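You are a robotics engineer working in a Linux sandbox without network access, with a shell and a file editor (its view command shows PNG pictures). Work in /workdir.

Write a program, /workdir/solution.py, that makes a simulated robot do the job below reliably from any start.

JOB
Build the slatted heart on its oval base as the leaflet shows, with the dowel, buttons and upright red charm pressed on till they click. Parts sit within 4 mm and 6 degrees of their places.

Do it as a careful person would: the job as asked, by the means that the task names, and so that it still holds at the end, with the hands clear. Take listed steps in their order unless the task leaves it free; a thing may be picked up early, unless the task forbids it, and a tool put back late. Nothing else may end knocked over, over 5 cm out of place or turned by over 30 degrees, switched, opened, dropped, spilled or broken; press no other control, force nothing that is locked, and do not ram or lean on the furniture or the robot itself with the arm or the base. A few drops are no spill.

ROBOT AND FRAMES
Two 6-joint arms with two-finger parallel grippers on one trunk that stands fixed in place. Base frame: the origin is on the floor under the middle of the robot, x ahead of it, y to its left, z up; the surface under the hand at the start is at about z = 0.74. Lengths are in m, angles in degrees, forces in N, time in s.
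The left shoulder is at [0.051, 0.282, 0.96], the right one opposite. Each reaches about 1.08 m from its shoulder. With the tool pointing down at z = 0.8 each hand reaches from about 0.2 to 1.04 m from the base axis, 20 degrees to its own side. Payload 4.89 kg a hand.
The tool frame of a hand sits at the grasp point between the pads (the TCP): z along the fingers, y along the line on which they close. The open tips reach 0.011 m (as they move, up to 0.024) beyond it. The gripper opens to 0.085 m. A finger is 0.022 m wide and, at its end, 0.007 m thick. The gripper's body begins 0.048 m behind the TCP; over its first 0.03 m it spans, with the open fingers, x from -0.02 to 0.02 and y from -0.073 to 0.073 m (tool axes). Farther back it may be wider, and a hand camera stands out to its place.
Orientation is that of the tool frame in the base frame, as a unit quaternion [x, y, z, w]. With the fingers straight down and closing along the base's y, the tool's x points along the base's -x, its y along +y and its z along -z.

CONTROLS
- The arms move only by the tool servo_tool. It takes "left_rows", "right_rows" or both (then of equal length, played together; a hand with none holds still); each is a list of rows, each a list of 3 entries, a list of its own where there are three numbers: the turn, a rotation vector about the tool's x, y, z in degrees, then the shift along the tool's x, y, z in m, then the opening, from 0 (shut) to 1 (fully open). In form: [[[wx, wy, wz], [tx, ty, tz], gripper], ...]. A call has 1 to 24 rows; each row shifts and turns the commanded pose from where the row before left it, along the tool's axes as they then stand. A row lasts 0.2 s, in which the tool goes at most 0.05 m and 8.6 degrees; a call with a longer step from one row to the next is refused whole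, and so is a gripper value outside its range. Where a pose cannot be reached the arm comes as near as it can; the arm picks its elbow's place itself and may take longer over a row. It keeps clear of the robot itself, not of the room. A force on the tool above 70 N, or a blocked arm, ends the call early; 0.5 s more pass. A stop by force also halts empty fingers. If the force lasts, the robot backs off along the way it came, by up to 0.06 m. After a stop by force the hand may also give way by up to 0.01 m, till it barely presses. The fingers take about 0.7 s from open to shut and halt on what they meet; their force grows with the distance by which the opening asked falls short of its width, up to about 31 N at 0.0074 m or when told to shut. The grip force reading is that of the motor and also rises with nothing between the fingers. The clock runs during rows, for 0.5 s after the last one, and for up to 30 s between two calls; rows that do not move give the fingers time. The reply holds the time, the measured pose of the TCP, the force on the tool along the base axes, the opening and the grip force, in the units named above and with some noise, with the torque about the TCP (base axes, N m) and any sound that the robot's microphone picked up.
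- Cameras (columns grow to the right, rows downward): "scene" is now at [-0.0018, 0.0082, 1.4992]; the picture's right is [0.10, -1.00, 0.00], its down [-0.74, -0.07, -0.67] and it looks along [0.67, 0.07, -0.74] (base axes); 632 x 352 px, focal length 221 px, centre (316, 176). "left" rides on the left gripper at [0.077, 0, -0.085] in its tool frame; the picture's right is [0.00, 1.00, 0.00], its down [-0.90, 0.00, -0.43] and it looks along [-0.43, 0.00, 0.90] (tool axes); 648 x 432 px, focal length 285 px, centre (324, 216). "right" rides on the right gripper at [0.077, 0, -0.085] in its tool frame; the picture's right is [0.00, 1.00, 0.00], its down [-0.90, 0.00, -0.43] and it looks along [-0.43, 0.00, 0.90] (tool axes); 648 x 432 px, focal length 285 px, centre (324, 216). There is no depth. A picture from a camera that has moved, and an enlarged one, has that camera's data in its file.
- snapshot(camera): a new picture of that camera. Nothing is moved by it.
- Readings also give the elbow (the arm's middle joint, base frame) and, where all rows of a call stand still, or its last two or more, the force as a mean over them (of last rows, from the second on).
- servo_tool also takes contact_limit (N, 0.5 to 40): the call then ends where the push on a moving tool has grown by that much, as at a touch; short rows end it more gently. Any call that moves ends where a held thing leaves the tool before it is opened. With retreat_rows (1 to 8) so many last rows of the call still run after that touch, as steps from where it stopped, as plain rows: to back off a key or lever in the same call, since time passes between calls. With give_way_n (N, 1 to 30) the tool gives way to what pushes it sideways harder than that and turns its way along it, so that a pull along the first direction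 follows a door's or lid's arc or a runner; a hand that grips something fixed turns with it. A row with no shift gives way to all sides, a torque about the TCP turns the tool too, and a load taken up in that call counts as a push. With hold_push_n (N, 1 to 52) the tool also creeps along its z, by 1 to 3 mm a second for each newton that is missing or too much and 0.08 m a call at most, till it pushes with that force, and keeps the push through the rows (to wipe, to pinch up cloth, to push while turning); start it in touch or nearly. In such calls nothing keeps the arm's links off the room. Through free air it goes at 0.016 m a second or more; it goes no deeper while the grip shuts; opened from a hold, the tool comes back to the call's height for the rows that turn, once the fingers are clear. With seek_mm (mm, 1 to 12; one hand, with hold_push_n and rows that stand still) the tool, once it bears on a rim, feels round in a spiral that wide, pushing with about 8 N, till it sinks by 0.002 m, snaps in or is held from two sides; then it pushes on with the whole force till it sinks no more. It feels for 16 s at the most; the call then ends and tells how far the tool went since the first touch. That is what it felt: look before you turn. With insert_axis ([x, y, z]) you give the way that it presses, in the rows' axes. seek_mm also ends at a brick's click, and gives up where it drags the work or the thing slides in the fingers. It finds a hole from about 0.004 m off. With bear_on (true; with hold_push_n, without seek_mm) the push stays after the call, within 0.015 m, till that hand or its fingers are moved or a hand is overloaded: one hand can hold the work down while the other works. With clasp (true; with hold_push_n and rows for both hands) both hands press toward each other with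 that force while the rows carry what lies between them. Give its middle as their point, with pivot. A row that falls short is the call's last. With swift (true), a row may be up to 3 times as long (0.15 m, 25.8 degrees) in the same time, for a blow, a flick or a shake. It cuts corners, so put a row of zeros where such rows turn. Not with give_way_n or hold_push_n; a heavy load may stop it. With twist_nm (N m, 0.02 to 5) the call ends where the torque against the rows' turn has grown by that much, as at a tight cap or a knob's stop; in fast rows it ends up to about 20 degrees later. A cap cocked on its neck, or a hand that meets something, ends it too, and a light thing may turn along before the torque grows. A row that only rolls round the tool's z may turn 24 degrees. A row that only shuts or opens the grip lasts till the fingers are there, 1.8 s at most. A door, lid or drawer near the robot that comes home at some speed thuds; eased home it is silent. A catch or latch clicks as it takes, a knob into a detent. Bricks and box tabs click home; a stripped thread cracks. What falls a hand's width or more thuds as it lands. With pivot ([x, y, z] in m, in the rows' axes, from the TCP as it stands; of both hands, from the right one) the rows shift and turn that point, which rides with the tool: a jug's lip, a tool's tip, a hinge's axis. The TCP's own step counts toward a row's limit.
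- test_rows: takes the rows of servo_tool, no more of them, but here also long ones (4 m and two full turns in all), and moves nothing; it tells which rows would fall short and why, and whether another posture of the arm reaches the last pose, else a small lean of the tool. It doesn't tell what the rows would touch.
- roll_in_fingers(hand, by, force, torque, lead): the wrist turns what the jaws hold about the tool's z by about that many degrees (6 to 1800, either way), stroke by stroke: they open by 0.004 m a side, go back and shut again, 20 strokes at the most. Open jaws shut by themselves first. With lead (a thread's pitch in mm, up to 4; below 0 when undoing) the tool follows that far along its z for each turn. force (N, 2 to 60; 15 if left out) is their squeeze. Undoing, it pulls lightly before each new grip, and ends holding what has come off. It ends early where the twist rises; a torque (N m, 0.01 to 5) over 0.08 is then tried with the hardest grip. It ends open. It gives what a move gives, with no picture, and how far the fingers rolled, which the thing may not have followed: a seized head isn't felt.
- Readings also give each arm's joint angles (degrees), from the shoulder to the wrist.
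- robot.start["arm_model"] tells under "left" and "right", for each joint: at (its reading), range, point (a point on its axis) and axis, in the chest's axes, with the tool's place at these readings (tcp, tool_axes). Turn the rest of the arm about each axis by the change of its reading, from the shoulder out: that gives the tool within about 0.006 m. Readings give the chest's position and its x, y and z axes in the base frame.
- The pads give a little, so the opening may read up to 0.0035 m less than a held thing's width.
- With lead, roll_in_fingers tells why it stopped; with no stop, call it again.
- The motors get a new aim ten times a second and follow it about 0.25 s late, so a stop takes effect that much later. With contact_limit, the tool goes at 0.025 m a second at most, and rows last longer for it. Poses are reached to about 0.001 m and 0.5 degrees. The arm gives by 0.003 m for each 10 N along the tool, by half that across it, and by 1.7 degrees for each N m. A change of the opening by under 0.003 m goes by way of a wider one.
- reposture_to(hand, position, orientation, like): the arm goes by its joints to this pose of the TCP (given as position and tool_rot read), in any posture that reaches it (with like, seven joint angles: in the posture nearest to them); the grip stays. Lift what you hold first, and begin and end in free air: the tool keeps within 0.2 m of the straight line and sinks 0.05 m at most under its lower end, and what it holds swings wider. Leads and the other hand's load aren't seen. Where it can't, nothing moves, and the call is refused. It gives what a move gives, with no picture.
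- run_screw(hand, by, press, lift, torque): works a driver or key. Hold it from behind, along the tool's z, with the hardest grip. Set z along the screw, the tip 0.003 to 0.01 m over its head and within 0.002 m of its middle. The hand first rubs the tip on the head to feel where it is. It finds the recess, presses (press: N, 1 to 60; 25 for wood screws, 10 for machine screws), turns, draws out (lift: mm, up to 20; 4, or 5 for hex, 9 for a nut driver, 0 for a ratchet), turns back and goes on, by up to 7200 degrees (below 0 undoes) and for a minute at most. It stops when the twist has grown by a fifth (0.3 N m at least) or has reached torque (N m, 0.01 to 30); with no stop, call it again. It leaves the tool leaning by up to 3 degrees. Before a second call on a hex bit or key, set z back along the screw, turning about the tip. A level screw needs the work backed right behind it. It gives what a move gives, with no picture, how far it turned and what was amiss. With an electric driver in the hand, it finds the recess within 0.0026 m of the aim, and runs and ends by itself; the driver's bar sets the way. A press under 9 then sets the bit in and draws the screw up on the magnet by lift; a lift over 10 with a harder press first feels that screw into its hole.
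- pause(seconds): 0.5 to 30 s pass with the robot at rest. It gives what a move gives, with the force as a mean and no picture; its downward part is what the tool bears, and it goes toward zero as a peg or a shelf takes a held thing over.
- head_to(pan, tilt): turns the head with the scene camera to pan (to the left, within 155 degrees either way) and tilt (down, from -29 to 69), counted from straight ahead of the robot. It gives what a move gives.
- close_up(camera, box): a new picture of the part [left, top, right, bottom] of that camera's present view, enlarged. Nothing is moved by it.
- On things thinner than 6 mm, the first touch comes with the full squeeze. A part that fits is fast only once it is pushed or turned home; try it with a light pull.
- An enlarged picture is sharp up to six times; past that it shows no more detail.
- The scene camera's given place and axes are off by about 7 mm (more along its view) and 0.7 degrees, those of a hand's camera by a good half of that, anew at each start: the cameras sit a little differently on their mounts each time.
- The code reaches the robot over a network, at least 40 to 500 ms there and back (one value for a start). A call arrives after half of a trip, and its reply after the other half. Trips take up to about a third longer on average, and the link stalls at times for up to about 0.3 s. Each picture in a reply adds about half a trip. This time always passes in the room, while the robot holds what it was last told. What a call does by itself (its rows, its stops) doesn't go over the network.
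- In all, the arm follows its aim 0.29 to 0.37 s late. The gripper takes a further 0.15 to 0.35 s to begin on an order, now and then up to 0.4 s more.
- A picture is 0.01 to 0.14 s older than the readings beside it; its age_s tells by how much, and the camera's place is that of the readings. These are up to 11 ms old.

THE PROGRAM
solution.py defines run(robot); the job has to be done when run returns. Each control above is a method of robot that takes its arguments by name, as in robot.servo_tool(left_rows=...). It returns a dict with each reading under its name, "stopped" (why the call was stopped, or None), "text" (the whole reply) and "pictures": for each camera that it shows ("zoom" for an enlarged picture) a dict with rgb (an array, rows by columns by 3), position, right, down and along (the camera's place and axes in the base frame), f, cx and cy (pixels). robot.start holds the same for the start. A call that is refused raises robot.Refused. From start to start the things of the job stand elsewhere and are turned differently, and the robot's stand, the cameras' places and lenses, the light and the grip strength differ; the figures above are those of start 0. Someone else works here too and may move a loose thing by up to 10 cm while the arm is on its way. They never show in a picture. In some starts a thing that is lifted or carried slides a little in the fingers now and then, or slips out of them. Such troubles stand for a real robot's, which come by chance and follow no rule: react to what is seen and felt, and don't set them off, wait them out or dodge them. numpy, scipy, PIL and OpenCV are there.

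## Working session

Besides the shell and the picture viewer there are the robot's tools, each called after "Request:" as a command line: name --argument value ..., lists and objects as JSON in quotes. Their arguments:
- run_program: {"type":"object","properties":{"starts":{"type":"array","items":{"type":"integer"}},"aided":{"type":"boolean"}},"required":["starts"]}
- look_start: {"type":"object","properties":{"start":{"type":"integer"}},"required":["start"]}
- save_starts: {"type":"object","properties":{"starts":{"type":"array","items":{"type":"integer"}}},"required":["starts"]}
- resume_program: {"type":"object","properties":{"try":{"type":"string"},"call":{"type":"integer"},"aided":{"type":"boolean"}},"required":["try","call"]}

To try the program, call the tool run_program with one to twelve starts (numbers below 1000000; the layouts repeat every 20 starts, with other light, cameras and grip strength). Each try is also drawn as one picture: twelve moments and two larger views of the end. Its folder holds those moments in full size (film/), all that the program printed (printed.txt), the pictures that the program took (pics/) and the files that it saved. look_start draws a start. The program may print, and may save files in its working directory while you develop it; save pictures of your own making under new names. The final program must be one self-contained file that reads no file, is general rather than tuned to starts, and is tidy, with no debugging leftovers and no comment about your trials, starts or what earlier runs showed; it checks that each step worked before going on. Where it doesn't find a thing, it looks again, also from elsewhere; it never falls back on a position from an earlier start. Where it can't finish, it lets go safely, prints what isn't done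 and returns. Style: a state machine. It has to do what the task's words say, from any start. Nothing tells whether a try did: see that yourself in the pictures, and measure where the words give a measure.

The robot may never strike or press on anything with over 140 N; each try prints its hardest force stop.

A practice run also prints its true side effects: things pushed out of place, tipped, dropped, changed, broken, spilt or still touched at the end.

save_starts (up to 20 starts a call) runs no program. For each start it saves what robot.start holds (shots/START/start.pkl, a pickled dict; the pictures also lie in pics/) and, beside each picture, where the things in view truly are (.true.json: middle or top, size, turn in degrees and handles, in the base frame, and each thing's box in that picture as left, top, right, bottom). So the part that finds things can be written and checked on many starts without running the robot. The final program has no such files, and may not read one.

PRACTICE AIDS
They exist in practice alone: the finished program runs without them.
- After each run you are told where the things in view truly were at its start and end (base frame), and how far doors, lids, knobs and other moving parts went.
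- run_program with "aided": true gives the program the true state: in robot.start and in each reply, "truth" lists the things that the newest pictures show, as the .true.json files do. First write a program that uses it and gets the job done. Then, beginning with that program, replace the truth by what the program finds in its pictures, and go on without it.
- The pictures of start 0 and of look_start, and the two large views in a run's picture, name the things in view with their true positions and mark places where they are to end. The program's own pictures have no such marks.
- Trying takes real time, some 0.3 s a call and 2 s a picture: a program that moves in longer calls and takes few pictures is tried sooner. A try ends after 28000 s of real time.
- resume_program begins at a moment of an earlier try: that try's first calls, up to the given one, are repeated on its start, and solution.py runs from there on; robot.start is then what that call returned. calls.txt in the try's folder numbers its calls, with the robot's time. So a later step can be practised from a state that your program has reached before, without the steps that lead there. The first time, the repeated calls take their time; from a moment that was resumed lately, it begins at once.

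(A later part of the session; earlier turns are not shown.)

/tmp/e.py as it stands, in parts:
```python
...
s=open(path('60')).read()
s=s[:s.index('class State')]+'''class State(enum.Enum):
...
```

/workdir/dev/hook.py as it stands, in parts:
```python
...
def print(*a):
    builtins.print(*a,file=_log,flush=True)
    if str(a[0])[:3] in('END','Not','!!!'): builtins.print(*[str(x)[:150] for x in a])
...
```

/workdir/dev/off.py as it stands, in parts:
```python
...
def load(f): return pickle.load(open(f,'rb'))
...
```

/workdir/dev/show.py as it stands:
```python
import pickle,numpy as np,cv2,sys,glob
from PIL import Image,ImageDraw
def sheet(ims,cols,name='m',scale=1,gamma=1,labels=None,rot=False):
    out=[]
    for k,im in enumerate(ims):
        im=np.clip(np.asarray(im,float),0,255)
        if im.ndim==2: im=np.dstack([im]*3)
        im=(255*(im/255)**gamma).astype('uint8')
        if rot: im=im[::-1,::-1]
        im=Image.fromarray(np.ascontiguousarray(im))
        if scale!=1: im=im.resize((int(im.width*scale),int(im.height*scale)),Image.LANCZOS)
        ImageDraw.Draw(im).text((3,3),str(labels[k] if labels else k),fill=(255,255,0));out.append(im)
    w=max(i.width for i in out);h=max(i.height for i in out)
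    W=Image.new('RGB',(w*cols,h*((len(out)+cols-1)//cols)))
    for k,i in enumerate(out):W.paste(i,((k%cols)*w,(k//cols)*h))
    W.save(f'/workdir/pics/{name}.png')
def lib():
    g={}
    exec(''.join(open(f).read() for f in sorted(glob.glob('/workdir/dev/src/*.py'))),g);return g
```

```bash
cd /workdir; cat dev/src/50_cell.py
```

```text
# -------------------------------------------------------------------- skills

SURVEY_POSES = {hand: [downward((x, y, 1180), 180, tilt) for x, tilt in ((640, -8), (370, 0))]
                for hand, y in zip(HANDS, (200, -260))}
UNSEEN = box((150, 1400), (-800, 800), (TABLE, 1020))
LOOK_DIRECTIONS = [(side, tilt) for tilt in (0, -20, 20, -40) for side in (180, 135, 225, 90, 270)]


class Missing(Trouble):
    """A thing is not where it was last known to be."""

    def __init__(self, kind, point):
        super().__init__(f"the {kind.name} is not where it was")
        self.kind, self.point = kind, point


class NoWay(Trouble):
    """An arm cannot get to a posture."""


class Cell:
    """Both arms and what is known of the table, with the skills that the job is made of."""

    def __init__(self, robot):
        self.link = Link(robot)
        self.arms = self.link.arms
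        self.scene, self.steadier, self.steady_pose, self.strained = None, None, None, False
        self.shunned, self.searches = [], 0

    def other(self, arm):
        return self.arms[OTHER[arm.hand]]

    def free_arms(self, point):
        """The arms that do not steady the frame, the one on the point's side first."""
        arms = sorted(self.arms.values(), key=lambda arm: (arm.hand == "left") != (point[1] > 0))
        return [arm for arm in arms if arm is not self.steadier]

    def planner(self, arm, scene=None):
        other = self.other(arm)
        return Planner(scene or self.scene, arm.hand, other.balls() if other is self.steadier else None)

    # Getting about.

    def route(self, arm, joints, margin):
        """A free way to the posture; with a load, if possible one that stays over the table."""
        boxes = self.scene.obstacles() if self.scene else [UNSEEN]
        load = Thing(arm.held, arm.hold).boxes() if arm.held else ()
        space = Space(arm.hand, max(arm.gap, arm.opening), boxes, self.other(arm).balls(), load)
        if arm.held:
            ends = forward(arm.hand, [arm.joints, joints])[0][:, :3, 3]
            space.fence = (np.minimum(np.r_[self.scene.low + (40, 0), TABLE], ends.min(0) - 12),
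                           np.maximum(np.r_[self.scene.high + (80, 0), TABLE + 340], ends.max(0) + 40))
            path = space.route(arm.joints, joints, margin)
            if path:
                return path
            space.fence = None
        return space.route(arm.joints, joints, margin)

    def move(self, arm, joints):
        """Takes the arm to a posture; where it stalls, it tries again with a wider berth."""
        for margin in (14, 28, 38):
            if np.abs(arm.joints - joints).max() < 0.5:
                return
            path = self.route(arm, joints, margin) or self.route(arm, joints, 6)
            if path is None:
                raise NoWay(f"the {arm.hand} arm finds no free way")
            stopped = arm.travel(path)
            self.check_hold(arm)
            if stopped != FELL_SHORT:
                break
        if stopped:
            raise Trouble(stopped)

    def park(self, arm):
        self.move(arm, PARKED[arm.hand])

    def go(self, arm, joints):
        if self.other(arm) is not self.steadier:
            self.park(self.other(arm))
        self.move(arm, joints)

    def check_hold(self, arm):
        if arm.held and arm.gap < arm.held_gap - 4:
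            lost, arm.held = Thing(arm.held, arm.pose @ arm.hold), None
            if lost.kind is STAND:
                self.scene.loose.append(Thing(STAND, flat(*place(lost.pose)[:2], TABLE, heading(lost.pose))))
            raise Missing(lost.kind, place(lost.pose))

    # Looking.

    def cover(self, arm, view, depth=np.inf, layers=()):
        """Where the arms, what the hand holds and these layers hide what lies at this depth."""
        balls = self.other(arm).balls()
        canvas = draw_balls(view, balls[view.depth(balls[:, :3]) < depth], gripper_cover(view))
        layers = [*layers, *Thing(arm.held, view.tool @ arm.hold).layers()] if arm.held else layers
        if layers:
            canvas[cv2.dilate(draw(view, layers, np.eye(4))[0], np.ones((11, 11))) > 0] = 255
        return canvas

    def look(self, arm):
        view = arm.view()
        return view, self.cover(arm, view)

    def face(self, arm, point, distance, first=0):
        """Turns the hand's camera on a point from above; returns whether the arm could."""
        first %= len(LOOK_DIRECTIONS)
        joints = self.planner(arm).look_at(point, distance, LOOK_DIRECTIONS[first:] + LOOK_DIRECTIONS[:first])
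        if joints is None:
            return False
        if not arm.held:
            arm.opening = FULL_GAP
        try:
            self.go(arm, joints)
        except NoWay:
            return False
        return True

    def search(self, kinds, near=None):
        """Looks over the table, from the given place outward, till no part of these kinds is lacking.
        A search that comes to nothing is followed by one from other directions."""
        scene = self.scene
        (front, right), (back, left) = scene.low, scene.high
        points = [np.array([x, y, TABLE]) for x in (back + 60, (front + back) / 2, front + 20)
                  for y in np.linspace(right + 20, left - 40, 4)]
        if near is not None:
            points = sorted([np.r_[near[:2], TABLE], *points], key=lambda point: length(point - near))
        for point in points:
            if near is None and not any(map(scene.lacks, kinds)):
                return
            near = None
            for arm in self.free_arms(point)[::1 - 2 * (self.searches % 2)]:
                if self.face(arm, point, 380, 7 * self.searches):
                    scene.update(*self.look(arm))
                    break
        self.searches += 1

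    def locate(self, arm, thing):
        """Measures a thing on the table from close by."""
        kind, scene = thing.kind, self.scene
        in_holder = kind is DOWEL and scene.dowel_in_holder
        anchor = flat(*place(thing.pose), heading(thing.pose))
        lying = inverse(anchor) @ thing.pose
        corners = points_of(thing.layers())
        view = arm.view(corners[corners[:, 2] < TABLE + 100], 16)
        depth = view.depth(thing.middle)
        nearer = [layer for other in scene.loose + scene.built for layer in other.layers()
                  if other is not thing and other.kind is not HOLDER and length((other.middle - thing.middle)[:2]) < 200
                  and points_of([layer])[:, 2].max() > thing.middle[2] and view.depth(points_of([layer])).min() > 15]
        layers = HOLDER.layers + [ROD] if in_holder else [layer.moved(lying) for layer in kind.layers]
        turns = {CHARM: (0, -14, 14), PURPLE: (0, 180), DOWEL: (0, -12, 12) if in_holder else (0,)}.get(kind, (0,))
        spread = (8, 8, 0.01, 0.01, 0.01, 0 if kind.round and abs(lying[2, 2]) > 0.9 else 6)
        found = best_fit([(view, layers, self.cover(arm, view, depth, nearer))],
                         [anchor @ turn(Z, angle) for angle in turns], spread, 12)
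        found.pose = found.pose @ lying
        if found.support < (0.55 if kind is STAND else 0.8) and not in_holder and thing not in scene.built:
            found = max(found, self.examine(arm, thing), key=lambda found: found.support)
        if found.support < 0.55:
            scene.forget(thing)
            raise Missing(kind, thing.middle)
        scene.displace(thing, found.pose)
        if kind.turning_grips and thing.rest != 1 and shows_hole(view, thing.middle + 6.5 * Z) != (thing.rest == 2):
            thing.pose = thing.pose @ shift(0, 0, 13) @ turn(Y, 180)

    def examine(self, arm, thing):
        """Finds from two pictures in which rest, how high and how aslant a thing has come to lie."""
        kind, looks, near = thing.kind, [], arm.aim
        for pose in (near @ shift(0, 0, -45), near):
            arm.slide(pose, 15, still=2)
            view = arm.view(points_of(thing.layers()), 22)
            looks.append((view, self.cover(arm, view, view.depth(thing.middle))))
        anchor = thing.pose @ inverse(kind.rests[thing.rest])
        level = self.scene.level(kind, thing.middle)
        slant = {BUTTON: 1, CHARM: 3, BEAD: 15}.get(kind, 8)
        fits = []
        for number, rest in enumerate(kind.rests):
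            sights = [(view, [layer.moved(rest) for layer in kind.layers], cover) for view, cover in looks]
            yaws = kind.headings(number, 30) if kind in SMALL_PARTS else heading(anchor) + np.array([0, -8, 8, 180])
            rough = max((fit(sights, flat(*place(anchor)[:2], level, yaw), (8, 8, 3, slant / 3, slant / 3, 15), 12)
                         for yaw in yaws), key=lambda found: found.support)
            toward = place(looks[1][0].camera) - place(rough.pose)
            guesses = [shift(toward * rise / toward[2]) @ rough.pose for rise in (0, 7, 14, -7)]
            fits.append(best_fit(sights, guesses, (8, 8, 6, slant, slant, 10), 6))
            fits[-1].pose = fits[-1].pose @ rest
            fits[-1].support -= 0.05
        return max(fits, key=lambda found: found.support)

    def find_stand(self, arms):
        """Measures the stand from above with the first of the arms that can look there."""
        stand = self.scene.stand
        for arm, first in itertools.product(arms, (0, 0, 7)):
            if self.face(arm, place(stand.pose), 380, first):
                try:
                    return self.locate(arm, stand)
                except Missing:
                    self.scene.spot_stand(*self.look(arm))
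        raise Trouble("the stand cannot be seen")

    def twist(self, arm):
        """How many degrees the frame is turned against the stand; None if that does not show."""
        frame = self.scene.find_built(FRAME)
        if not self.face(arm, place(frame.pose), 330):
            return None
        riders = self.scene.riders(frame)
        view = arm.view(points_of(self.scene.shown(riders, riders)), 15)
        layers = [layer.moved(inverse(frame.pose)) for thing in riders for layer in thing.layers()]
        square_on = self.scene.stand.pose @ FRAME_SEAT.pose
        found = best_fit([(view, layers, self.cover(arm, view, 330))], [square_on], (3, 0.5, 3, 0.5, 5, 0.5), 8)
        return abs(difference(square_on, found.pose)[4]) if found.support > 0.35 else None

    def measure_hold(self, arm, knocked):
        """Corrects how the part sits in the fingers. The camera judges depth poorly, so that is
        left as it was unless the part has plainly slid; upright parts slide along their axis."""
        tip = np.array([0, 0, fingertip(arm.gap) - 5])
        upright = arm.held in (DOWEL, BEAD)
        axis = -arm.hold[:3, 2] if upright else tip - place(arm.mount)
        anchor = shift(tip) @ turn(Y, np.degrees(np.arctan2(axis[0], axis[2])))
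        part = Thing(arm.held, inverse(anchor) @ arm.hold)
        corners = points_of(part.layers())
        view = arm.view(apply(arm.pose @ anchor, corners[length(corners) < 130]), 10)
        sights = [(view, part.layers(), gripper_cover(view))]
        guess = view.tool @ anchor
        if upright:
            spread = (0.05, 0.5, 3, 0.1, 2 if knocked else 0.02, 0.1)
            best = best_fit(sights, [guess @ shift(0, 0, slide) for slide in (0, 4, 8)], spread, 0)
            slid = best.support < 0.7
        else:
            best = fit(sights, guess, (3, 0.5, 0.05, 0.1, 0.3, 0.1))
            slid = abs(difference(guess, best.pose)[0]) > 0.8
        if slid or best.support < 0.85 and not upright:
            ways = ((0, 0, 0), (0, 0, 5), (-5, 0, 0), (5, 0, 0))
            loose = best_fit(sights, [guess @ shift(way) for way in ways], (3, 0.5, 3, 0.1, 1, 0.1), 5)
            best = loose if slid and not upright or loose.support > best.support + 0.1 else best
        if best.support > 0.6:
            arm.hold = inverse(view.tool) @ best.pose @ part.pose

    def measure_host(self, arm, seat):
        """Measures what the held part goes on: first all of it, then the seat enlarged."""
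        host = self.scene.host(seat)
        back = inverse(host.pose)
        riders = self.scene.riders(host)
        spread = (6, 0.5, 6, 0.5, 4, 0.5) if seat.in_front else (8, 8, 0.01, 0.1, 0.1, 5)
        if seat.kind is FRAME:
            spread = (8, 0.01, 0.01, 0.01, 0.01, 0.01)
        view = arm.view(points_of(self.scene.shown(riders, riders)), 10)
        cover = self.cover(arm, view, view.depth(place(host.pose)) - 30)
        layers = [layer.moved(back) for layer in self.scene.shown(riders, riders)]
        whole = best_fit([(view, layers, cover)], [host.pose], spread, 10)
        if whole.support < 0.45:
            raise Missing(host.kind, place(host.pose))
        self.scene.displace(host, whole.pose)

        mouth = seat.out(host.pose, seat.travel)
        view = arm.view(apply(mouth, seat.contacts), 45 if seat.kind in SLATS else 25)
        cover = self.cover(arm, view, view.depth(place(host.pose)) - 30)
        layers = [layer.moved(inverse(host.pose)) for layer in self.scene.shown(riders, [host])]
        close = fit([(view, layers, cover)], host.pose, (1, min(1, 2 * spread[1]), 0.01, 0.01, 0.01, 0.01), reach=1.2)
        if close.support > 0.4:
            self.scene.displace(host, close.pose)

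    # Handling.

    def pick(self, arm, thing, options):
        """Takes a thing by one of the grips, which come with the strokes that are to follow."""
        planner = self.planner(arm)
        untried = [option for option in options if option[0] not in self.shunned]

        def plan_for(*choices, like=None):
            return next(filter(None, (planner.fetch(thing, choice, like) for choice in choices)), None)

        plan = plan_for(untried, options)
        for _ in range(3):
            if not plan:
                break
            arm.opening = plan.stroke.gap
            self.go(arm, plan.stroke.joints)
            self.locate(arm, thing)
            plan = plan_for([option for option in options if option[0] is plan.grip], untried, options, like=arm.joints)
            if plan and np.abs(plan.stroke.joints - arm.joints).max() < 17:
                return self.grasp(arm, plan)
        raise Trouble(f"the {thing.kind.name} cannot be gripped like that where it lies")

    def grasp(self, arm, plan):
        thing, goal, width = plan.thing, plan.stroke.pose, plan.grip.width
        ahead = goal @ shift(0, 0, -APPROACH)
        arm.opening = plan.stroke.gap
        arm.slide(ahead)
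        near = goal @ shift(0, 0, -min(width, 30) - 4)
        arm.slide(near, 15, still=1)
        arm.settle(near, free=goal[:3, 2])
        short = arm.feel(goal, 6, 3)
        if short < (DEEP_GRIP + 0.5 if thing.kind in SLATS and plan.grip.cost < SHALLOW_COST else 2):
            arm.set_gap(width - 10)
        if abs(arm.gap + 0.5 - width) > 3.5:
            self.shunned.append(plan.grip)
            arm.set_gap(plan.stroke.gap)
            arm.slide(ahead, 15)
            raise Missing(thing.kind, thing.middle)
        arm.take(thing.kind, inverse(arm.pose) @ thing.pose, plan.grip)
        self.scene.loose.remove(thing)
        self.scene.dowel_in_holder &= thing.kind is not DOWEL
        arm.lift(18, 6)
        arm.lift(APPROACH - 18, 21)
        self.check_hold(arm)

    def release(self, arm, gap):
        """Lets go of what the hand holds and draws the hand back."""
        arm.held = None
        arm.set_gap(gap)
        arm.slide(arm.aim @ shift(0, 0, -20), 10)
        arm.slide(arm.aim @ shift(0, 0, 20 - APPROACH), 20, still=1)

    def put(self, arm, spots):
        """Lays what the hand holds on the first of these spots that it can reach."""
        planner = self.planner(arm)
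        for spot in spots:
            thing = Thing(arm.held, spot)
            stroke = planner.put(thing, arm.hold, arm.width)
            if stroke:
                break
        else:
            raise Trouble(f"there is no place to lay the {arm.held.name}")
        self.go(arm, stroke.joints)
        arm.slide(shift(0, 0, 16) @ stroke.pose, 15, still=1)
        arm.settle(shift(0, 0, 16) @ stroke.pose, free=Z)
        arm.feel(shift(0, 0, -0.5) @ stroke.pose, 5, 2)
        self.check_hold(arm)
        self.scene.loose.append(thing)
        self.release(arm, stroke.gap)
        return thing

    def empty_hands(self):
        for arm in self.arms.values():
            if arm.held:
                held = Thing(arm.held, arm.pose @ arm.hold)
                self.put(arm, (spot for rest in range(len(held.kind.rests))
                               for spot in free_spots(self.scene, held, rest)[:90:2]))

    def relocate(self, thing, spots):
        """Moves a loose thing to the first of the spots that a hand can bring it to; None if there is none."""
        kind, hands = thing.kind, []
        for arm in self.free_arms(thing.middle):
            planner = self.planner(arm, self.scene.without(thing))
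            grips = [grip for grip in (kind.turning_grips if thing.rest else ()) or kind.grips if planner.pick(thing, grip)]
            hands += [(arm, planner, grips)] if grips else []
        for spot in spots if hands else ():
            for arm, planner, grips in hands:
                puts = [(grip, planner.put(Thing(kind, spot), inverse(grip.pose), grip.width)) for grip in grips]
                if any(stroke for _, stroke in puts):
                    self.pick(arm, thing, [option for option in puts if option[1]])
                    moved = self.put(arm, itertools.chain([spot], spots))
                    moved.handled = thing.handled
                    return moved
        return None

    def drag(self, thing):
        """Draws a thing that is hemmed in to where it can be gripped, by the shut fingers pressed on its top."""
        for offset in itertools.islice(ways_out(self.scene, thing), 24):
            moved = Thing(thing.kind, shift(offset) @ thing.pose)
            for arm in self.free_arms(thing.middle):
                planner = self.planner(arm, self.scene.without(thing))
                stroke = planner.drag(thing, offset)
                if stroke and any(planner.pick(moved, grip) for grip in (*thing.kind.grips, *thing.kind.turning_grips)):
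                    return self.draw_along(arm, thing, stroke, 1.2 * offset)
        raise Trouble(f"the {thing.kind.name} cannot be moved")

    def draw_along(self, arm, thing, stroke, offset):
        arm.opening = FULL_GAP
        self.go(arm, stroke.joints)
        known = thing.middle
        self.locate(arm, thing)
        touch = shift(thing.middle - known) @ stroke.pose
        arm.set_gap(0)
        arm.slide(shift(0, 0, 12) @ touch, 15, still=1)
        if arm.feel(shift(0, 0, -4) @ touch, 2.5, 1.5) > 0.5:
            arm.slide(shift(offset) @ arm.aim, 3, hold_push_n=4)
            thing.pose = shift(offset) @ thing.pose
        arm.lift(APPROACH, 15)
        arm.set_gap(FULL_GAP)
        self.locate(arm, thing)

    def mount(self, arm, seat):
        """Brings the held part to its seat and leaves it there."""
        stroke = self.planner(arm).mount(seat, arm.hold, arm.width)
        if not stroke:
            raise Trouble(f"the {seat.kind.name} cannot be mounted as it is held")
        self.go(arm, stroke.joints)
        clicks = self.link.clicks
        for attempt, aside in enumerate((0, 0, 1.6, -1.6)):
            if self.steadier:
                self.steadier.settle(self.steady_pose, 2)
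            self.measure_hold(arm, attempt > 0)
            self.measure_host(arm, seat)
            seated = self.scene.host(seat).pose @ seat.pose
            goal = min((seated @ spin @ inverse(arm.hold) for spin in seat.kind.spins),
                       key=lambda pose: length(difference(arm.pose, pose)[3:]))
            outward = seated[:3, :3] @ seat.axis
            if self.insert(arm, seat, shift(aside * np.cross(goal[:3, 1], outward)) @ goal, outward):
                break
            arm.slide(shift((seat.travel + LOOK_GAP) * outward) @ goal, 10, still=1)
            self.check_hold(arm)
        else:
            raise Trouble(f"the {seat.kind.name} does not go on")
        if seat.clicks and self.link.clicks == clicks:
            arm.press(outward, seat.force)
        self.release(arm, arm.width + 7)
        return self.link.clicks > clicks

    def insert(self, arm, seat, goal, outward):
        """Feels the part into its seat, as far as the fingers allow; returns whether it went in."""
        def left():
            return (place(arm.pose) - place(goal)) @ outward

        def advance(to, step):
            return left() < to + 1 or arm.feel(shift((to - left()) * outward) @ arm.aim, 5, step) < 1.8

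        last = 2.0 if seat.clicks else 0.3
        if seat.kind in SLATS:
            tips = apply(inverse(arm.hold), [(x, 0, fingertip(arm.gap)) for x in (-10, 10)])
            last = max(3.5 - tips[:, 2].min(), 4.0)
        before = shift((seat.travel + 7) * outward) @ goal
        arm.slide(before, 15, still=1)
        arm.settle(before, free=outward)
        clicks = self.link.clicks
        if not advance(max(seat.travel - 8, last), 1) and left() > seat.travel - 4:
            arm.seek(outward)
            self.strained = True
        if left() < seat.travel - 5 and advance(8, 4):
            advance(last, 1.5)
        self.check_hold(arm)
        return left() < last + 2.5 or self.link.clicks > clicks

    def push_home(self, arm, seat, force):
        """Pushes a part that hangs in its seat with the shut fingers; returns whether it clicked."""
        seated = self.scene.host(seat).pose @ seat.pose
        outward, clicks = seated[:3, 2], self.link.clicks
        leading_corner = (-np.clip(40 * outward @ arm.aim[:3, 0], -8, 8), 0, fingertip(0))
        goal = shift(apply(seated, (0, 0, seat.kind.bulk[0].top)) - apply(arm.aim, leading_corner)) @ arm.aim
        arm.opening = 0.0
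        arm.slide(shift(max((place(goal) - place(arm.aim)) @ outward + 30, 0) * outward) @ arm.aim, 15)
        arm.slide(shift(30 * outward) @ goal, 15, still=3)
        arm.slide(shift(14 * outward) @ goal, 10, still=1)
        arm.settle(shift(14 * outward) @ goal, 0.8, outward)
        arm.feel(shift(outward) @ goal, 3, 1.5)
        arm.press(outward, force)
        arm.slide(shift(APPROACH * outward) @ goal, 15)
        arm.set_gap(FULL_GAP)
        return self.link.clicks > clicks

    def misfit(self, arm, seat):
        """Looks how far a part sits beside its place and how far it is turned; None if it does not show."""
        thing = Thing(seat.kind, self.scene.host(seat).pose @ seat.pose)
        view = arm.view(points_of(thing.layers()), 14)
        layers = [ROD] if seat.kind is DOWEL else seat.kind.layers
        sight = (view, layers, self.cover(arm, view, view.depth(place(thing.pose)) - 30))
        found = best_fit([sight], [thing.pose], (2, 2, 3, 0.3, 0.3, 0 if seat.kind.round else 3), 6)
        off = difference(thing.pose, found.pose)
        return (length(off[:2] if seat.in_front else off[:3]), length(off[3:])) if found.support > 0.5 else None

    def steady(self, arm):
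        """Takes hold of the frame from behind, so that parts can be pushed on it."""
        if self.steadier is arm and not self.strained:
            return
        self.unsteady()
        self.find_stand([arm])
        stroke = self.planner(arm).steady()
        if not stroke:
            raise Trouble("the frame cannot be held")
        arm.opening = stroke.gap
        self.go(arm, stroke.joints)
        near = stroke.pose @ shift(0, 0, -35)
        arm.slide(near, 15, still=1)
        arm.settle(near, free=near[:3, 2])
        if arm.feel(stroke.pose, 5, 4) > 2:
            arm.slide(stroke.pose @ shift(0, 0, -APPROACH), 15)
            raise Missing(STAND, place(self.scene.stand.pose))
        for gap in (75, 71, 67, 58):
            arm.set_gap(gap)
        self.steadier, self.steady_pose, self.strained = arm, arm.pose, False
        if abs(arm.gap - 67.5) > 4.5:
            self.unsteady()
            raise Missing(STAND, place(self.scene.stand.pose))
        self.scene.displace(self.scene.find_built(FRAME), self.scene.stand.pose @ FRAME_SEAT.pose)

    def unsteady(self):
        if self.steadier:
            arm, self.steadier = self.steadier, None
            self.release(arm, FULL_GAP - 3)
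```

```bash
cd /workdir; cat dev/src/60_job.py; cat dev/hook.py
```

```text
# --------------------------------------------------------- the state machine

class State(enum.Enum):
    CALIBRATE = "find how the hands' cameras sit"
    SURVEY = "find the trays, the leaflet and the parts"
    CHOOSE = "decide what comes next"
    ARRANGE = "make room and set the stand where both arms can work on it"
    SHIFT = "lay a part so that it can be gripped for mounting"
    FETCH = "pick the next part up"
    MOUNT = "put the part in its place"
    PUSH = "push the part home"
    CHECK = "see that the part sits"
    RECOVER = "get straight after a setback"
    FINISH = "let go and look the heart over"
    GIVE_UP = "let go safely and tell what is not done"
    DONE = "stop"


class Job:
    """Each state has a method of its name, which returns the state that follows."""
    PATIENCE = 12

    def __init__(self, robot):
        self.cell = Cell(robot)
        self.step, self.setbacks, self.trouble, self.site = 0, 0, None, None
        self.prospects, self.plan, self.arm = None, None, None
        self.clicked, self.pushes, self.posture = False, 0, None

    @property
    def scene(self):
        return self.cell.scene

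    @property
    def seat(self):
        return LEAFLET_ORDER[self.step]

    def run(self, state=State.CALIBRATE):
        while state is not State.DONE:
            try:
                state = getattr(self, state.name.lower())()
            except Trouble as trouble:
                print(f"Could not {state.value}: {trouble}.")
                self.trouble, self.setbacks, state = trouble, self.setbacks + 1, State.RECOVER
            if self.setbacks > self.PATIENCE and state is not State.DONE:
                state = State.GIVE_UP

    def calibrate(self):
        arms = self.cell.arms.values()
        for arm in arms:
            arm.lift(1180 - arm.pose[2, 3], 45)
        for arm in arms:
            for pose in SURVEY_POSES[arm.hand]:
                self.cell.go(arm, joints_for(arm.hand, pose)[0])
                if arm.calibrate():
                    break
        return State.SURVEY

    def survey(self):
        looks = []
        for arm in reversed(self.cell.arms.values()):
            for pose in SURVEY_POSES[arm.hand]:
                aside = turn(Z, 12 * self.setbacks * (-1) ** self.setbacks)
                self.cell.go(arm, joints_for(arm.hand, pose @ aside)[0])
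                looks.append(self.cell.look(arm))
        trays = find_trays(looks)
        if len(trays) < 2:
            raise Trouble("the trays do not show")
        leaflet = find_leaflet(looks, np.mean([place(tray.pose) for tray in trays], 0))
        self.cell.scene = Scene(trays, leaflet.pose)
        for look in looks:
            self.scene.update(*look)
        self.cell.search((*PARTS, DOWEL))
        return State.CHOOSE

    def choose(self):
        if self.step == len(LEAFLET_ORDER):
            return State.FINISH
        if self.step > 0 and not self.scene.built:
            return State.ARRANGE
        if self.seat.host is BASE and self.scene.lacks(BASE):
            raise Missing(BASE, None)
        if self.arm and self.arm.held is self.seat.kind:
            return State.MOUNT
        things = self.scene.all(self.seat.kind)
        if not things:
            raise Missing(self.seat.kind, None)
        self.prospects = Prospects(self.scene, self.seat)
        steadier = self.cell.steadier
        self.plan = self.prospects.best(things, steadier and OTHER[steadier.hand], enough=15)
        return State.FETCH if self.plan else State.SHIFT

    def arrange(self):
        scene = self.scene
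        if self.site is None:
            self.site = choose_site(scene, scene.stand)
        for thing, prospects in in_the_way(scene, self.site):
            self.clear_away(thing, prospects)
            return State.ARRANGE
        stand = self.cell.relocate(scene.stand, [self.site])
        if not stand:
            self.site = None
            raise Trouble("the stand cannot be set on its site")
        scene.loose.remove(stand)
        scene.built.append(stand)
        self.setbacks = 0
        return State.CHOOSE

    def clear_away(self, thing, prospects):
        """Lays a thing where it can be fetched from, turns it a step toward its proper rest, or drags it free."""
        thing.handled += 1
        rest = thing.rest - 1 if thing.rest and thing.kind.turning_grips else 0
        spots = free_spots(prospects.scene, thing, rest)[:240:3]
        if not self.cell.relocate(thing, (spot for spot in spots if rest or prospects.best([Thing(thing.kind, spot)], enough=99))):
            self.cell.drag(thing)

    def shift(self):
        self.setbacks += 1
        self.cell.unsteady()
        self.clear_away(min(self.scene.all(self.seat.kind), key=lambda thing: thing.handled), self.prospects)
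        return State.CHOOSE

    def fetch(self):
        self.arm = self.cell.arms[self.plan.hand]
        if self.seat.in_front:
            self.cell.steady(self.cell.other(self.arm))
        elif self.seat.kind is FRAME:
            self.cell.find_stand([self.arm, self.cell.other(self.arm)])
        self.cell.pick(self.arm, self.plan.thing, self.prospects.grips(self.plan.hand)[1])
        return State.MOUNT

    def mount(self):
        if self.seat.in_front:
            self.cell.steady(self.cell.other(self.arm))
        self.clicked, self.pushes = self.cell.mount(self.arm, self.seat), 0
        self.posture = self.arm.joints
        return State.PUSH if self.seat.kind in SLATS else State.CHECK

    def push(self):
        self.cell.go(self.arm, self.posture)
        self.clicked = self.cell.push_home(self.arm, self.seat, self.seat.force + 3 * self.pushes)
        self.pushes += 1
        return State.CHECK

    def check(self):
        """A part sits once it has clicked; one that has no click must be seen in its place,
        or at least be missing from the table."""
        seat, name = self.seat, self.seat.kind.name
        misfit = self.cell.misfit(self.arm, seat)
        if misfit is None and not self.clicked:
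            self.cell.search([seat.kind], place(self.scene.host(seat).pose))
            if not self.scene.lacks(seat.kind):
                raise Trouble(f"the {name} has fallen off")
        fits = self.clicked if seat.clicks else misfit is None or misfit[0] < 4 and misfit[1] < 6
        if not fits and seat.force and self.pushes < 3:
            return State.PUSH
        if not fits:
            print(f"Not done: the {name} of step {self.step + 1} does not sit as it should.")
        self.scene.build_in(seat)
        self.cell.shunned.clear()
        self.step, self.setbacks = self.step + 1, 0
        return State.CHOOSE

    def recover(self):
        trouble, cell = self.trouble, self.cell
        if self.scene is None:
            return State.SURVEY
        if not isinstance(trouble, Missing):
            cell.empty_hands()
        elif trouble.kind is STAND or self.scene.find_built(trouble.kind) and not self.scene.still_needed(trouble.kind):
            cell.unsteady()
            cell.find_stand(cell.free_arms(place(self.scene.stand.pose)))
        else:
            if trouble.point is None:
                cell.unsteady()
            cell.search([trouble.kind], trouble.point)
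        return State.CHOOSE

    def finish(self):
        cell = self.cell
        helper = cell.steadier or cell.other(self.arm)
        cell.unsteady()
        cell.find_stand([helper, self.arm])
        if (cell.twist(helper) or cell.twist(self.arm) or 0) > 3.5 and self.setbacks < 2:
            cell.steady(helper)
            raise Trouble("the frame was turned on its dowel and has been set square")
        for arm in cell.arms.values():
            cell.park(arm)
        print("The heart is built.")
        return State.DONE

    def give_up(self):
        cell = self.cell
        for let_go in (cell.empty_hands, cell.unsteady, *(lambda arm=arm: cell.park(arm) for arm in cell.arms.values())):
            try:
                let_go()
            except Trouble as trouble:
                print(f"Could not get clear: {trouble}.")
        print("Not done:", ", ".join(seat.kind.name for seat in LEAFLET_ORDER[self.step:]) or "the last look at the heart")
        return State.DONE


def run(robot):
    Job(robot).run()


# ---- dev hooks
import pickle,time as _time,os,sys
np.set_printoptions(precision=2,suppress=True,linewidth=220)
import builtins
_log=open('log.txt','w')
def print(*a):
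    builtins.print(*a,file=_log,flush=True)
    if str(a[0])[:3] in('END','Not','!!!'): builtins.print(*[str(x)[:150] for x in a])
LOG=[];NCALL=[0];JOB=[None]
def vdict(v): return dict(rgb=v.rgb.astype('uint8'),f=v.f,centre=v.centre,tool=v.tool,camera=v.camera,gap=v.gap)
_call=Link.call
def call(self,control,**a):
    NCALL[0]+=1;r=_call(self,control,**a)
    h='left' if 'left_rows' in a or a.get('hand')=='left' else 'right'
    for k in r:
        if 'out of reach' in k: print('   SHORT',NCALL[0],r[k],r['left_joint angles'],r['right_joint angles'])
    if len(a.get(h+'_rows',[]))==1 and not any(a[h+'_rows'][0][0]+a[h+'_rows'][0][1]) and r[h+'_grip_force']>8: print('   gap',round(a[h+'_rows'][0][2]*85,1),'->',r[h+'_finger_gap'])
    if 'contact_limit' in a or r['stopped'] or r.get('heard') or 'hold_push_n' in a:
        print(f"   #{NCALL[0]} t{r['time']} {h[0]} n{len(a.get(h+'_rows',[]))} p",np.array(r[h+'_position'])*1000,'F',r[h+'_wrist_force'],'g',r[h+'_finger_gap'],r.get('heard',''),(r['stopped'] or '')[:18].replace('stopped in','STOP'),(r['stopped'] or '').split(':')[-1][:60] if 'as much as' not in (r['stopped'] or 'as much as') else '','| o',np.array(r[OTHER[h]+'_position'])*1000)
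    return r
Link.call=call
_pic=Link.picture
def pic(self,*a,**k): NCALL[0]+=1;return _pic(self,*a,**k)
Link.picture=pic
_fit=fit;NF=[0];_seen={}
def fit(sights,guess,spread,search=0.0,reach=1.5):
    r=_fit(sights,guess,spread,search,reach)
    if QUIET[0]: return r
    k=1;who=sys._getframe(1).f_code.co_name
    while who in('<genexpr>','<listcomp>'): k+=1;who=sys._getframe(k).f_code.co_name
    return r if who=='examine' else report(who,sights,guess,spread,r)
def report(who,sights,guess,spread,r):
    if who in('calibrate','find_trays','find_leaflet'): return r
    NF[0]+=1
    print(f'  fit{NF[0]} #{NCALL[0]} {who} s{r.support:.2f} d',difference(guess,r.pose),'at',place(r.pose).round(1))
    v,layers,cover=sights[-1];im=(255*(v.rgb/255)**.75).astype('uint8')
    P,N=outline_samples(v,layers,r.pose,cover)
    if len(P):
        px=v.project(apply(r.pose,P));m,c=nearest_edges(cv2.GaussianBlur(v.rgb,(0,0),.9),px,N,3)
        for p,mm,cc in zip(px,m,c): im[int(round(p[1])),int(round(p[0]))]=(0,255,0) if abs(mm)<1.2 and cc>4 else (255,0,255)
    if globals().get('KEEP',True) and (not _seen.get('v') is v):
        pickle.dump(dict(view=vdict(v),cover=None if cover is None else np.packbits(cover>0),guess=guess,pose=r.pose,layers=pack(layers),spread=spread),open(f'v{NF[0]:03d}.pkl','wb'))
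    _seen['v']=v
    cv2.imwrite(f'f{NF[0]:03d}_{who}.jpg',im[...,::-1],[1,92])
    return r
def pack(layers): return [([(type(s).__name__,s.__dict__) for s in l.shapes],l.pose,l.counts) for l in layers]
def kind_name(k): return k and k.name
KINDS={k.name:k for k in(*PARTS,HOLDER,DOWEL,STAND,*globals().get('ODD_KINDS',()))}
def dump(job,state):
    c=job.cell;s=c.scene
    return dict(call=NCALL[0],state=state,step=job.step,site=job.site,steadier=c.steadier and c.steadier.hand,arm=job.arm and job.arm.hand,
      arms={h:dict(aim=a.aim,opening=a.opening,mount=a.mount,held=kind_name(a.held),hold=a.hold,width=a.width,held_gap=a.held_gap) for h,a in c.arms.items()},
      lens={h:dict(f=l['f'],cx=l['cx'],cy=l['cy']) for h,l in c.link.lens.items()},
      scene=s and dict(trays=[t.pose for t in s.trays],leaflet=s.leaflet.pose,dih=s.dowel_in_holder,loose=[(t.kind.name,t.pose,t.quality) for t in s.loose],built=[(t.kind.name,t.pose) for t in s.built]))
def wrap_state(name):
    f=getattr(Job,name)
    def g(self):
        t=_time.process_time()
        if name=='choose':
            LOG.append(dump(self,name));pickle.dump(LOG,open('states.pkl','wb'))
        print(f"== {name} step {self.step} #{NCALL[0]} t{self.cell.link.last['time']} cpu{t:.0f}")
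        return f(self)
    setattr(Job,name,g)
for _s in State:
    if _s is not State.DONE and hasattr(Job,_s.name.lower()): wrap_state(_s.name.lower())
_mf=Cell.misfit
def mf(self,*a):
    r=_mf(self,*a);print('misfit',r and np.round(r,1));return r
Cell.misfit=mf
_tw=Cell.twist
def tw(self,*a):
    r=_tw(self,*a);print('twist',r);return r
Cell.twist=tw
_sh=shows_hole
def shows_hole(view,point):
    print('hole',np.round(np.divide(*(pick_out(view.rgb, view.project(point + at_height(circle(radius), 0))).mean() for radius in (1.3, 5))),2));return _sh(view,point)
_bf=best_fit;QUIET=[0]
def best_fit(sights,guesses,spread,search):
    QUIET[0]+=1
    try: r=_bf(sights,guesses,spread,search)
    finally: QUIET[0]-=1
    return report(sys._getframe(1).f_code.co_name,sights,guesses[0],spread,r)
def restore(robot,d):
    robot.start['pictures']={h:dict(d['lens'][h],rgb=np.zeros((432,648,3))) for h in HANDS}
    if 'left_position' not in robot.start: robot.start.update(robot.pause(seconds=.5),pictures=robot.start['pictures'])
    job=Job(robot);c=job.cell;NCALL[0]=d['call']
    for h,a in c.arms.items():
        a.__dict__.update(d['arms'][h]);a.held=KINDS.get(a.held)
    q=d['scene'];s=c.scene=Scene([Thing(TRAY,p) for p in q['trays']],q['leaflet']);s.dowel_in_holder=q['dih']
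    s.loose=[Thing(KINDS[n],p,k) for n,p,k in q['loose']];s.built=[Thing(KINDS[n],p) for n,p in q['built']]
    job.step,job.site=d['step'],d['site'];c.steadier=c.arms.get(d['steadier']);job.arm=c.arms.get(d['arm']);c.steady_pose=c.steadier and c.steadier.pose
    return job
def run(robot):
    if globals().get('RESUME'):
        import base64
        job=restore(robot,pickle.loads(base64.b64decode(RESUME)));job.run(State.CHOOSE)
    else:
        job=Job(robot)
        try: job.run()
        except Exception:
            import traceback;print(traceback.format_exc());print('!!! crash')
    print('END step',job.step,'calls',NCALL[0],'t',job.cell.link.last['time'])
```

```bash
cd /workdir; cat dev/off.py dev/pl1.py dev/sm.sh dev/lg.sh dev/res.py; python3 -c "
import pickle;s=pickle.load(open('dev/scenes.pkl','rb'));print(type(s),list(s)[:20] if isinstance(s,dict) else len(s)); v=list(s.values())[0] if isinstance(s,dict) else s[0]; print(v.keys() if isinstance(v,dict) else v)"
```

```text
import sys;sys.path.insert(0,'/workdir/dev')
from show import *
import glob as _g,time,json
exec(''.join(open(f).read() for f in sorted(_g.glob('/workdir/dev/src/*.py'))))
np.set_printoptions(precision=2,suppress=True,linewidth=200)
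def mkview(d,mount=None):
    v=View(dict(rgb=d['rgb'],f=d['f'],cx=d['centre'][0]+.5,cy=d['centre'][1]+.5),d['tool'],NOMINAL_MOUNT if mount is None else mount,d['gap'])
    if mount is None: v.camera=d['camera']
    return v
def load(f): return pickle.load(open(f,'rb'))
def overlay(view,layers,pose,cover=None,gamma=.7,up=1):
    im=(255*(view.rgb/255)**gamma).astype('uint8')
    if up!=1: im=cv2.resize(im,None,fx=up,fy=up,interpolation=cv2.INTER_CUBIC)
    P,N=outline_samples(view,layers,pose,cover)
    if len(P):
        px=view.project(apply(pose,P));m,c=nearest_edges(cv2.GaussianBlur(view.rgb,(0,0),.9),px,N,3)
        for p,mm,cc in zip((px+.5)*up-.5,m,c):
            im[min(int(round(p[1])),im.shape[0]-1),min(int(round(p[0])),im.shape[1]-1)]=(0,255,0) if abs(mm)<1 and cc>4 else (255,0,255)
    return im
def sight(run,n):
    d=load(glob.glob(f'/workdir/runs/{run}*/v{n:03d}.pkl')[0]);v=mkview(d['view']);L=[]
    for shapes,pose,counts in d['layers']:
        S=[]
        for cls,dd in shapes: o=object.__new__(globals()[cls]);o.__dict__.update(dd);S.append(o)
        L.append(Layer(S,pose,counts))
    cover=None if d['cover'] is None else np.unpackbits(d['cover']).reshape(2*v.size[1],-1)*255
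    return v,L,cover,d
KINDS={k.name:k for k in(*PARTS,HOLDER,DOWEL,STAND,*globals().get('ODD_KINDS',()))}
def state(run,k):
    d=load(glob.glob(f'/workdir/runs/{run}*/states.pkl')[0])[k];q=d['scene'];s=Scene([Thing(TRAY,p) for p in q['trays']],q['leaflet']);s.dowel_in_holder=q['dih']
    s.loose=[Thing(KINDS[n],p,k) for n,p,k in q['loose']];s.built=[Thing(KINDS[n],p) for n,p in q['built']]
    return s,d
exec(open('/workdir/dev/off.py').read())
KN={k.name:k for k in (*PARTS,HOLDER,DOWEL)}
def scene_of(d):
    sc=Scene([Thing(TRAY,p) for p in d['trays']],d['leaflet']);sc.loose=[Thing(KN[n],p) for n,p in d['loose']];return sc
SCN={st:scene_of(d) for st,d in load('dev/scenes.pkl').items()}
if __name__=='__main__' and 'pl1' in sys.argv[0]:
  for st,sc in SCN.items():
    t=time.time()
    sc.loose.append(Thing(DOWEL,sc.all(HOLDER)[0].pose));seat=LEAFLET_ORDER[0];o=[]
    for h in HANDS:
        p=Planner(sc,h);pl=p.fetch(sc.all(DOWEL)[0],p.mountable(seat));o.append(pl and round(pl.cost))
    base=sc.all(BASE)[0]
    try: site=choose_site(sc,base)
    except Trouble: print(st,o,'no site',sc.low,time.time()-t);continue
    print(st,'dowel',o,'site',place(site)[:2].round(),round(heading(site)),'low',sc.low.round(),round(time.time()-t,1),end=' ')
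    whole=finished_heart(site);loose=[t for t in sc.loose if t.kind not in(BASE,DOWEL)];bad=[];t=time.time()
    for n,hand in((1,'right'),(4,'right'),(5,'left'),(6,'left'),(7,'left'),(8,'left'),(15,'right'),(17,'right')):
        seat=LEAFLET_ORDER[n];p=planner_for(sc.with_heart(whole[:n],loose),hand,seat);m=p.mountable(seat)
        for th in sc.all(seat.kind):
            pl=p.fetch(th,m)
            if not pl: bad.append(f'{th.kind.name}{(place(th.pose)-place(site))[:2].round().astype(int)}')
    print(*bad,round(time.time()-t,1))
#!/bin/bash
# sm.sh RUN : troubles per start
for d in /workdir/runs/$1_*; do echo "## $(basename $d) $(grep ^END $d/log.txt)"; awk '/^== /{s=$4} /^Could|Error|thud|left the tool|^Not/{print "  s" s, $0}' $d/log.txt | sed 's/ p \[.*\] F \[.*\] g / /; s/| o \[.*//' | cut -c1-140 | uniq -c | head -${2:-8}; done
#!/bin/bash
# lg.sh RUN FROM-PATTERN [lines] [grep pattern]
f=$(ls -d /workdir/runs/$1* | head -1)/log.txt
awk -v pat="$2" '$0~pat{p=1} p' $f | grep -E "${4:-.}" | sed 's/| o \[.*//; s/  */ /g; s/\(\.[0-9][0-9]\)[0-9]*/\1/g; s/np.float64//g' | cut -c1-130 | head -${3:-40}
# res.py RUN STEP [which]  -> builds solution.py resuming at the CHOOSE of that step; prints the call number
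import sys,pickle,base64,subprocess,glob
run=glob.glob(f'/workdir/runs/{sys.argv[1]}*')[0];L=[d for d in pickle.load(open(run+'/states.pkl','rb')) if d['step']==int(sys.argv[2])]
d=L[int(sys.argv[3]) if len(sys.argv)>3 else 0]
open('/tmp/resume.py','w').write(f'RESUME={base64.b64encode(pickle.dumps(d))!r}\n')
subprocess.run(['/workdir/dev/build.sh','dev/hook.py','/tmp/resume.py',*sys.argv[4:]]);print(run.split('/')[-1],'call',d['call'])
<class 'dict'> [0, 1, 2, 3, 4, 5, 6, 7, 8, 9, 10, 11, 12, 13, 15, 16]
dict_keys(['trays', 'leaflet', 'loose'])
```

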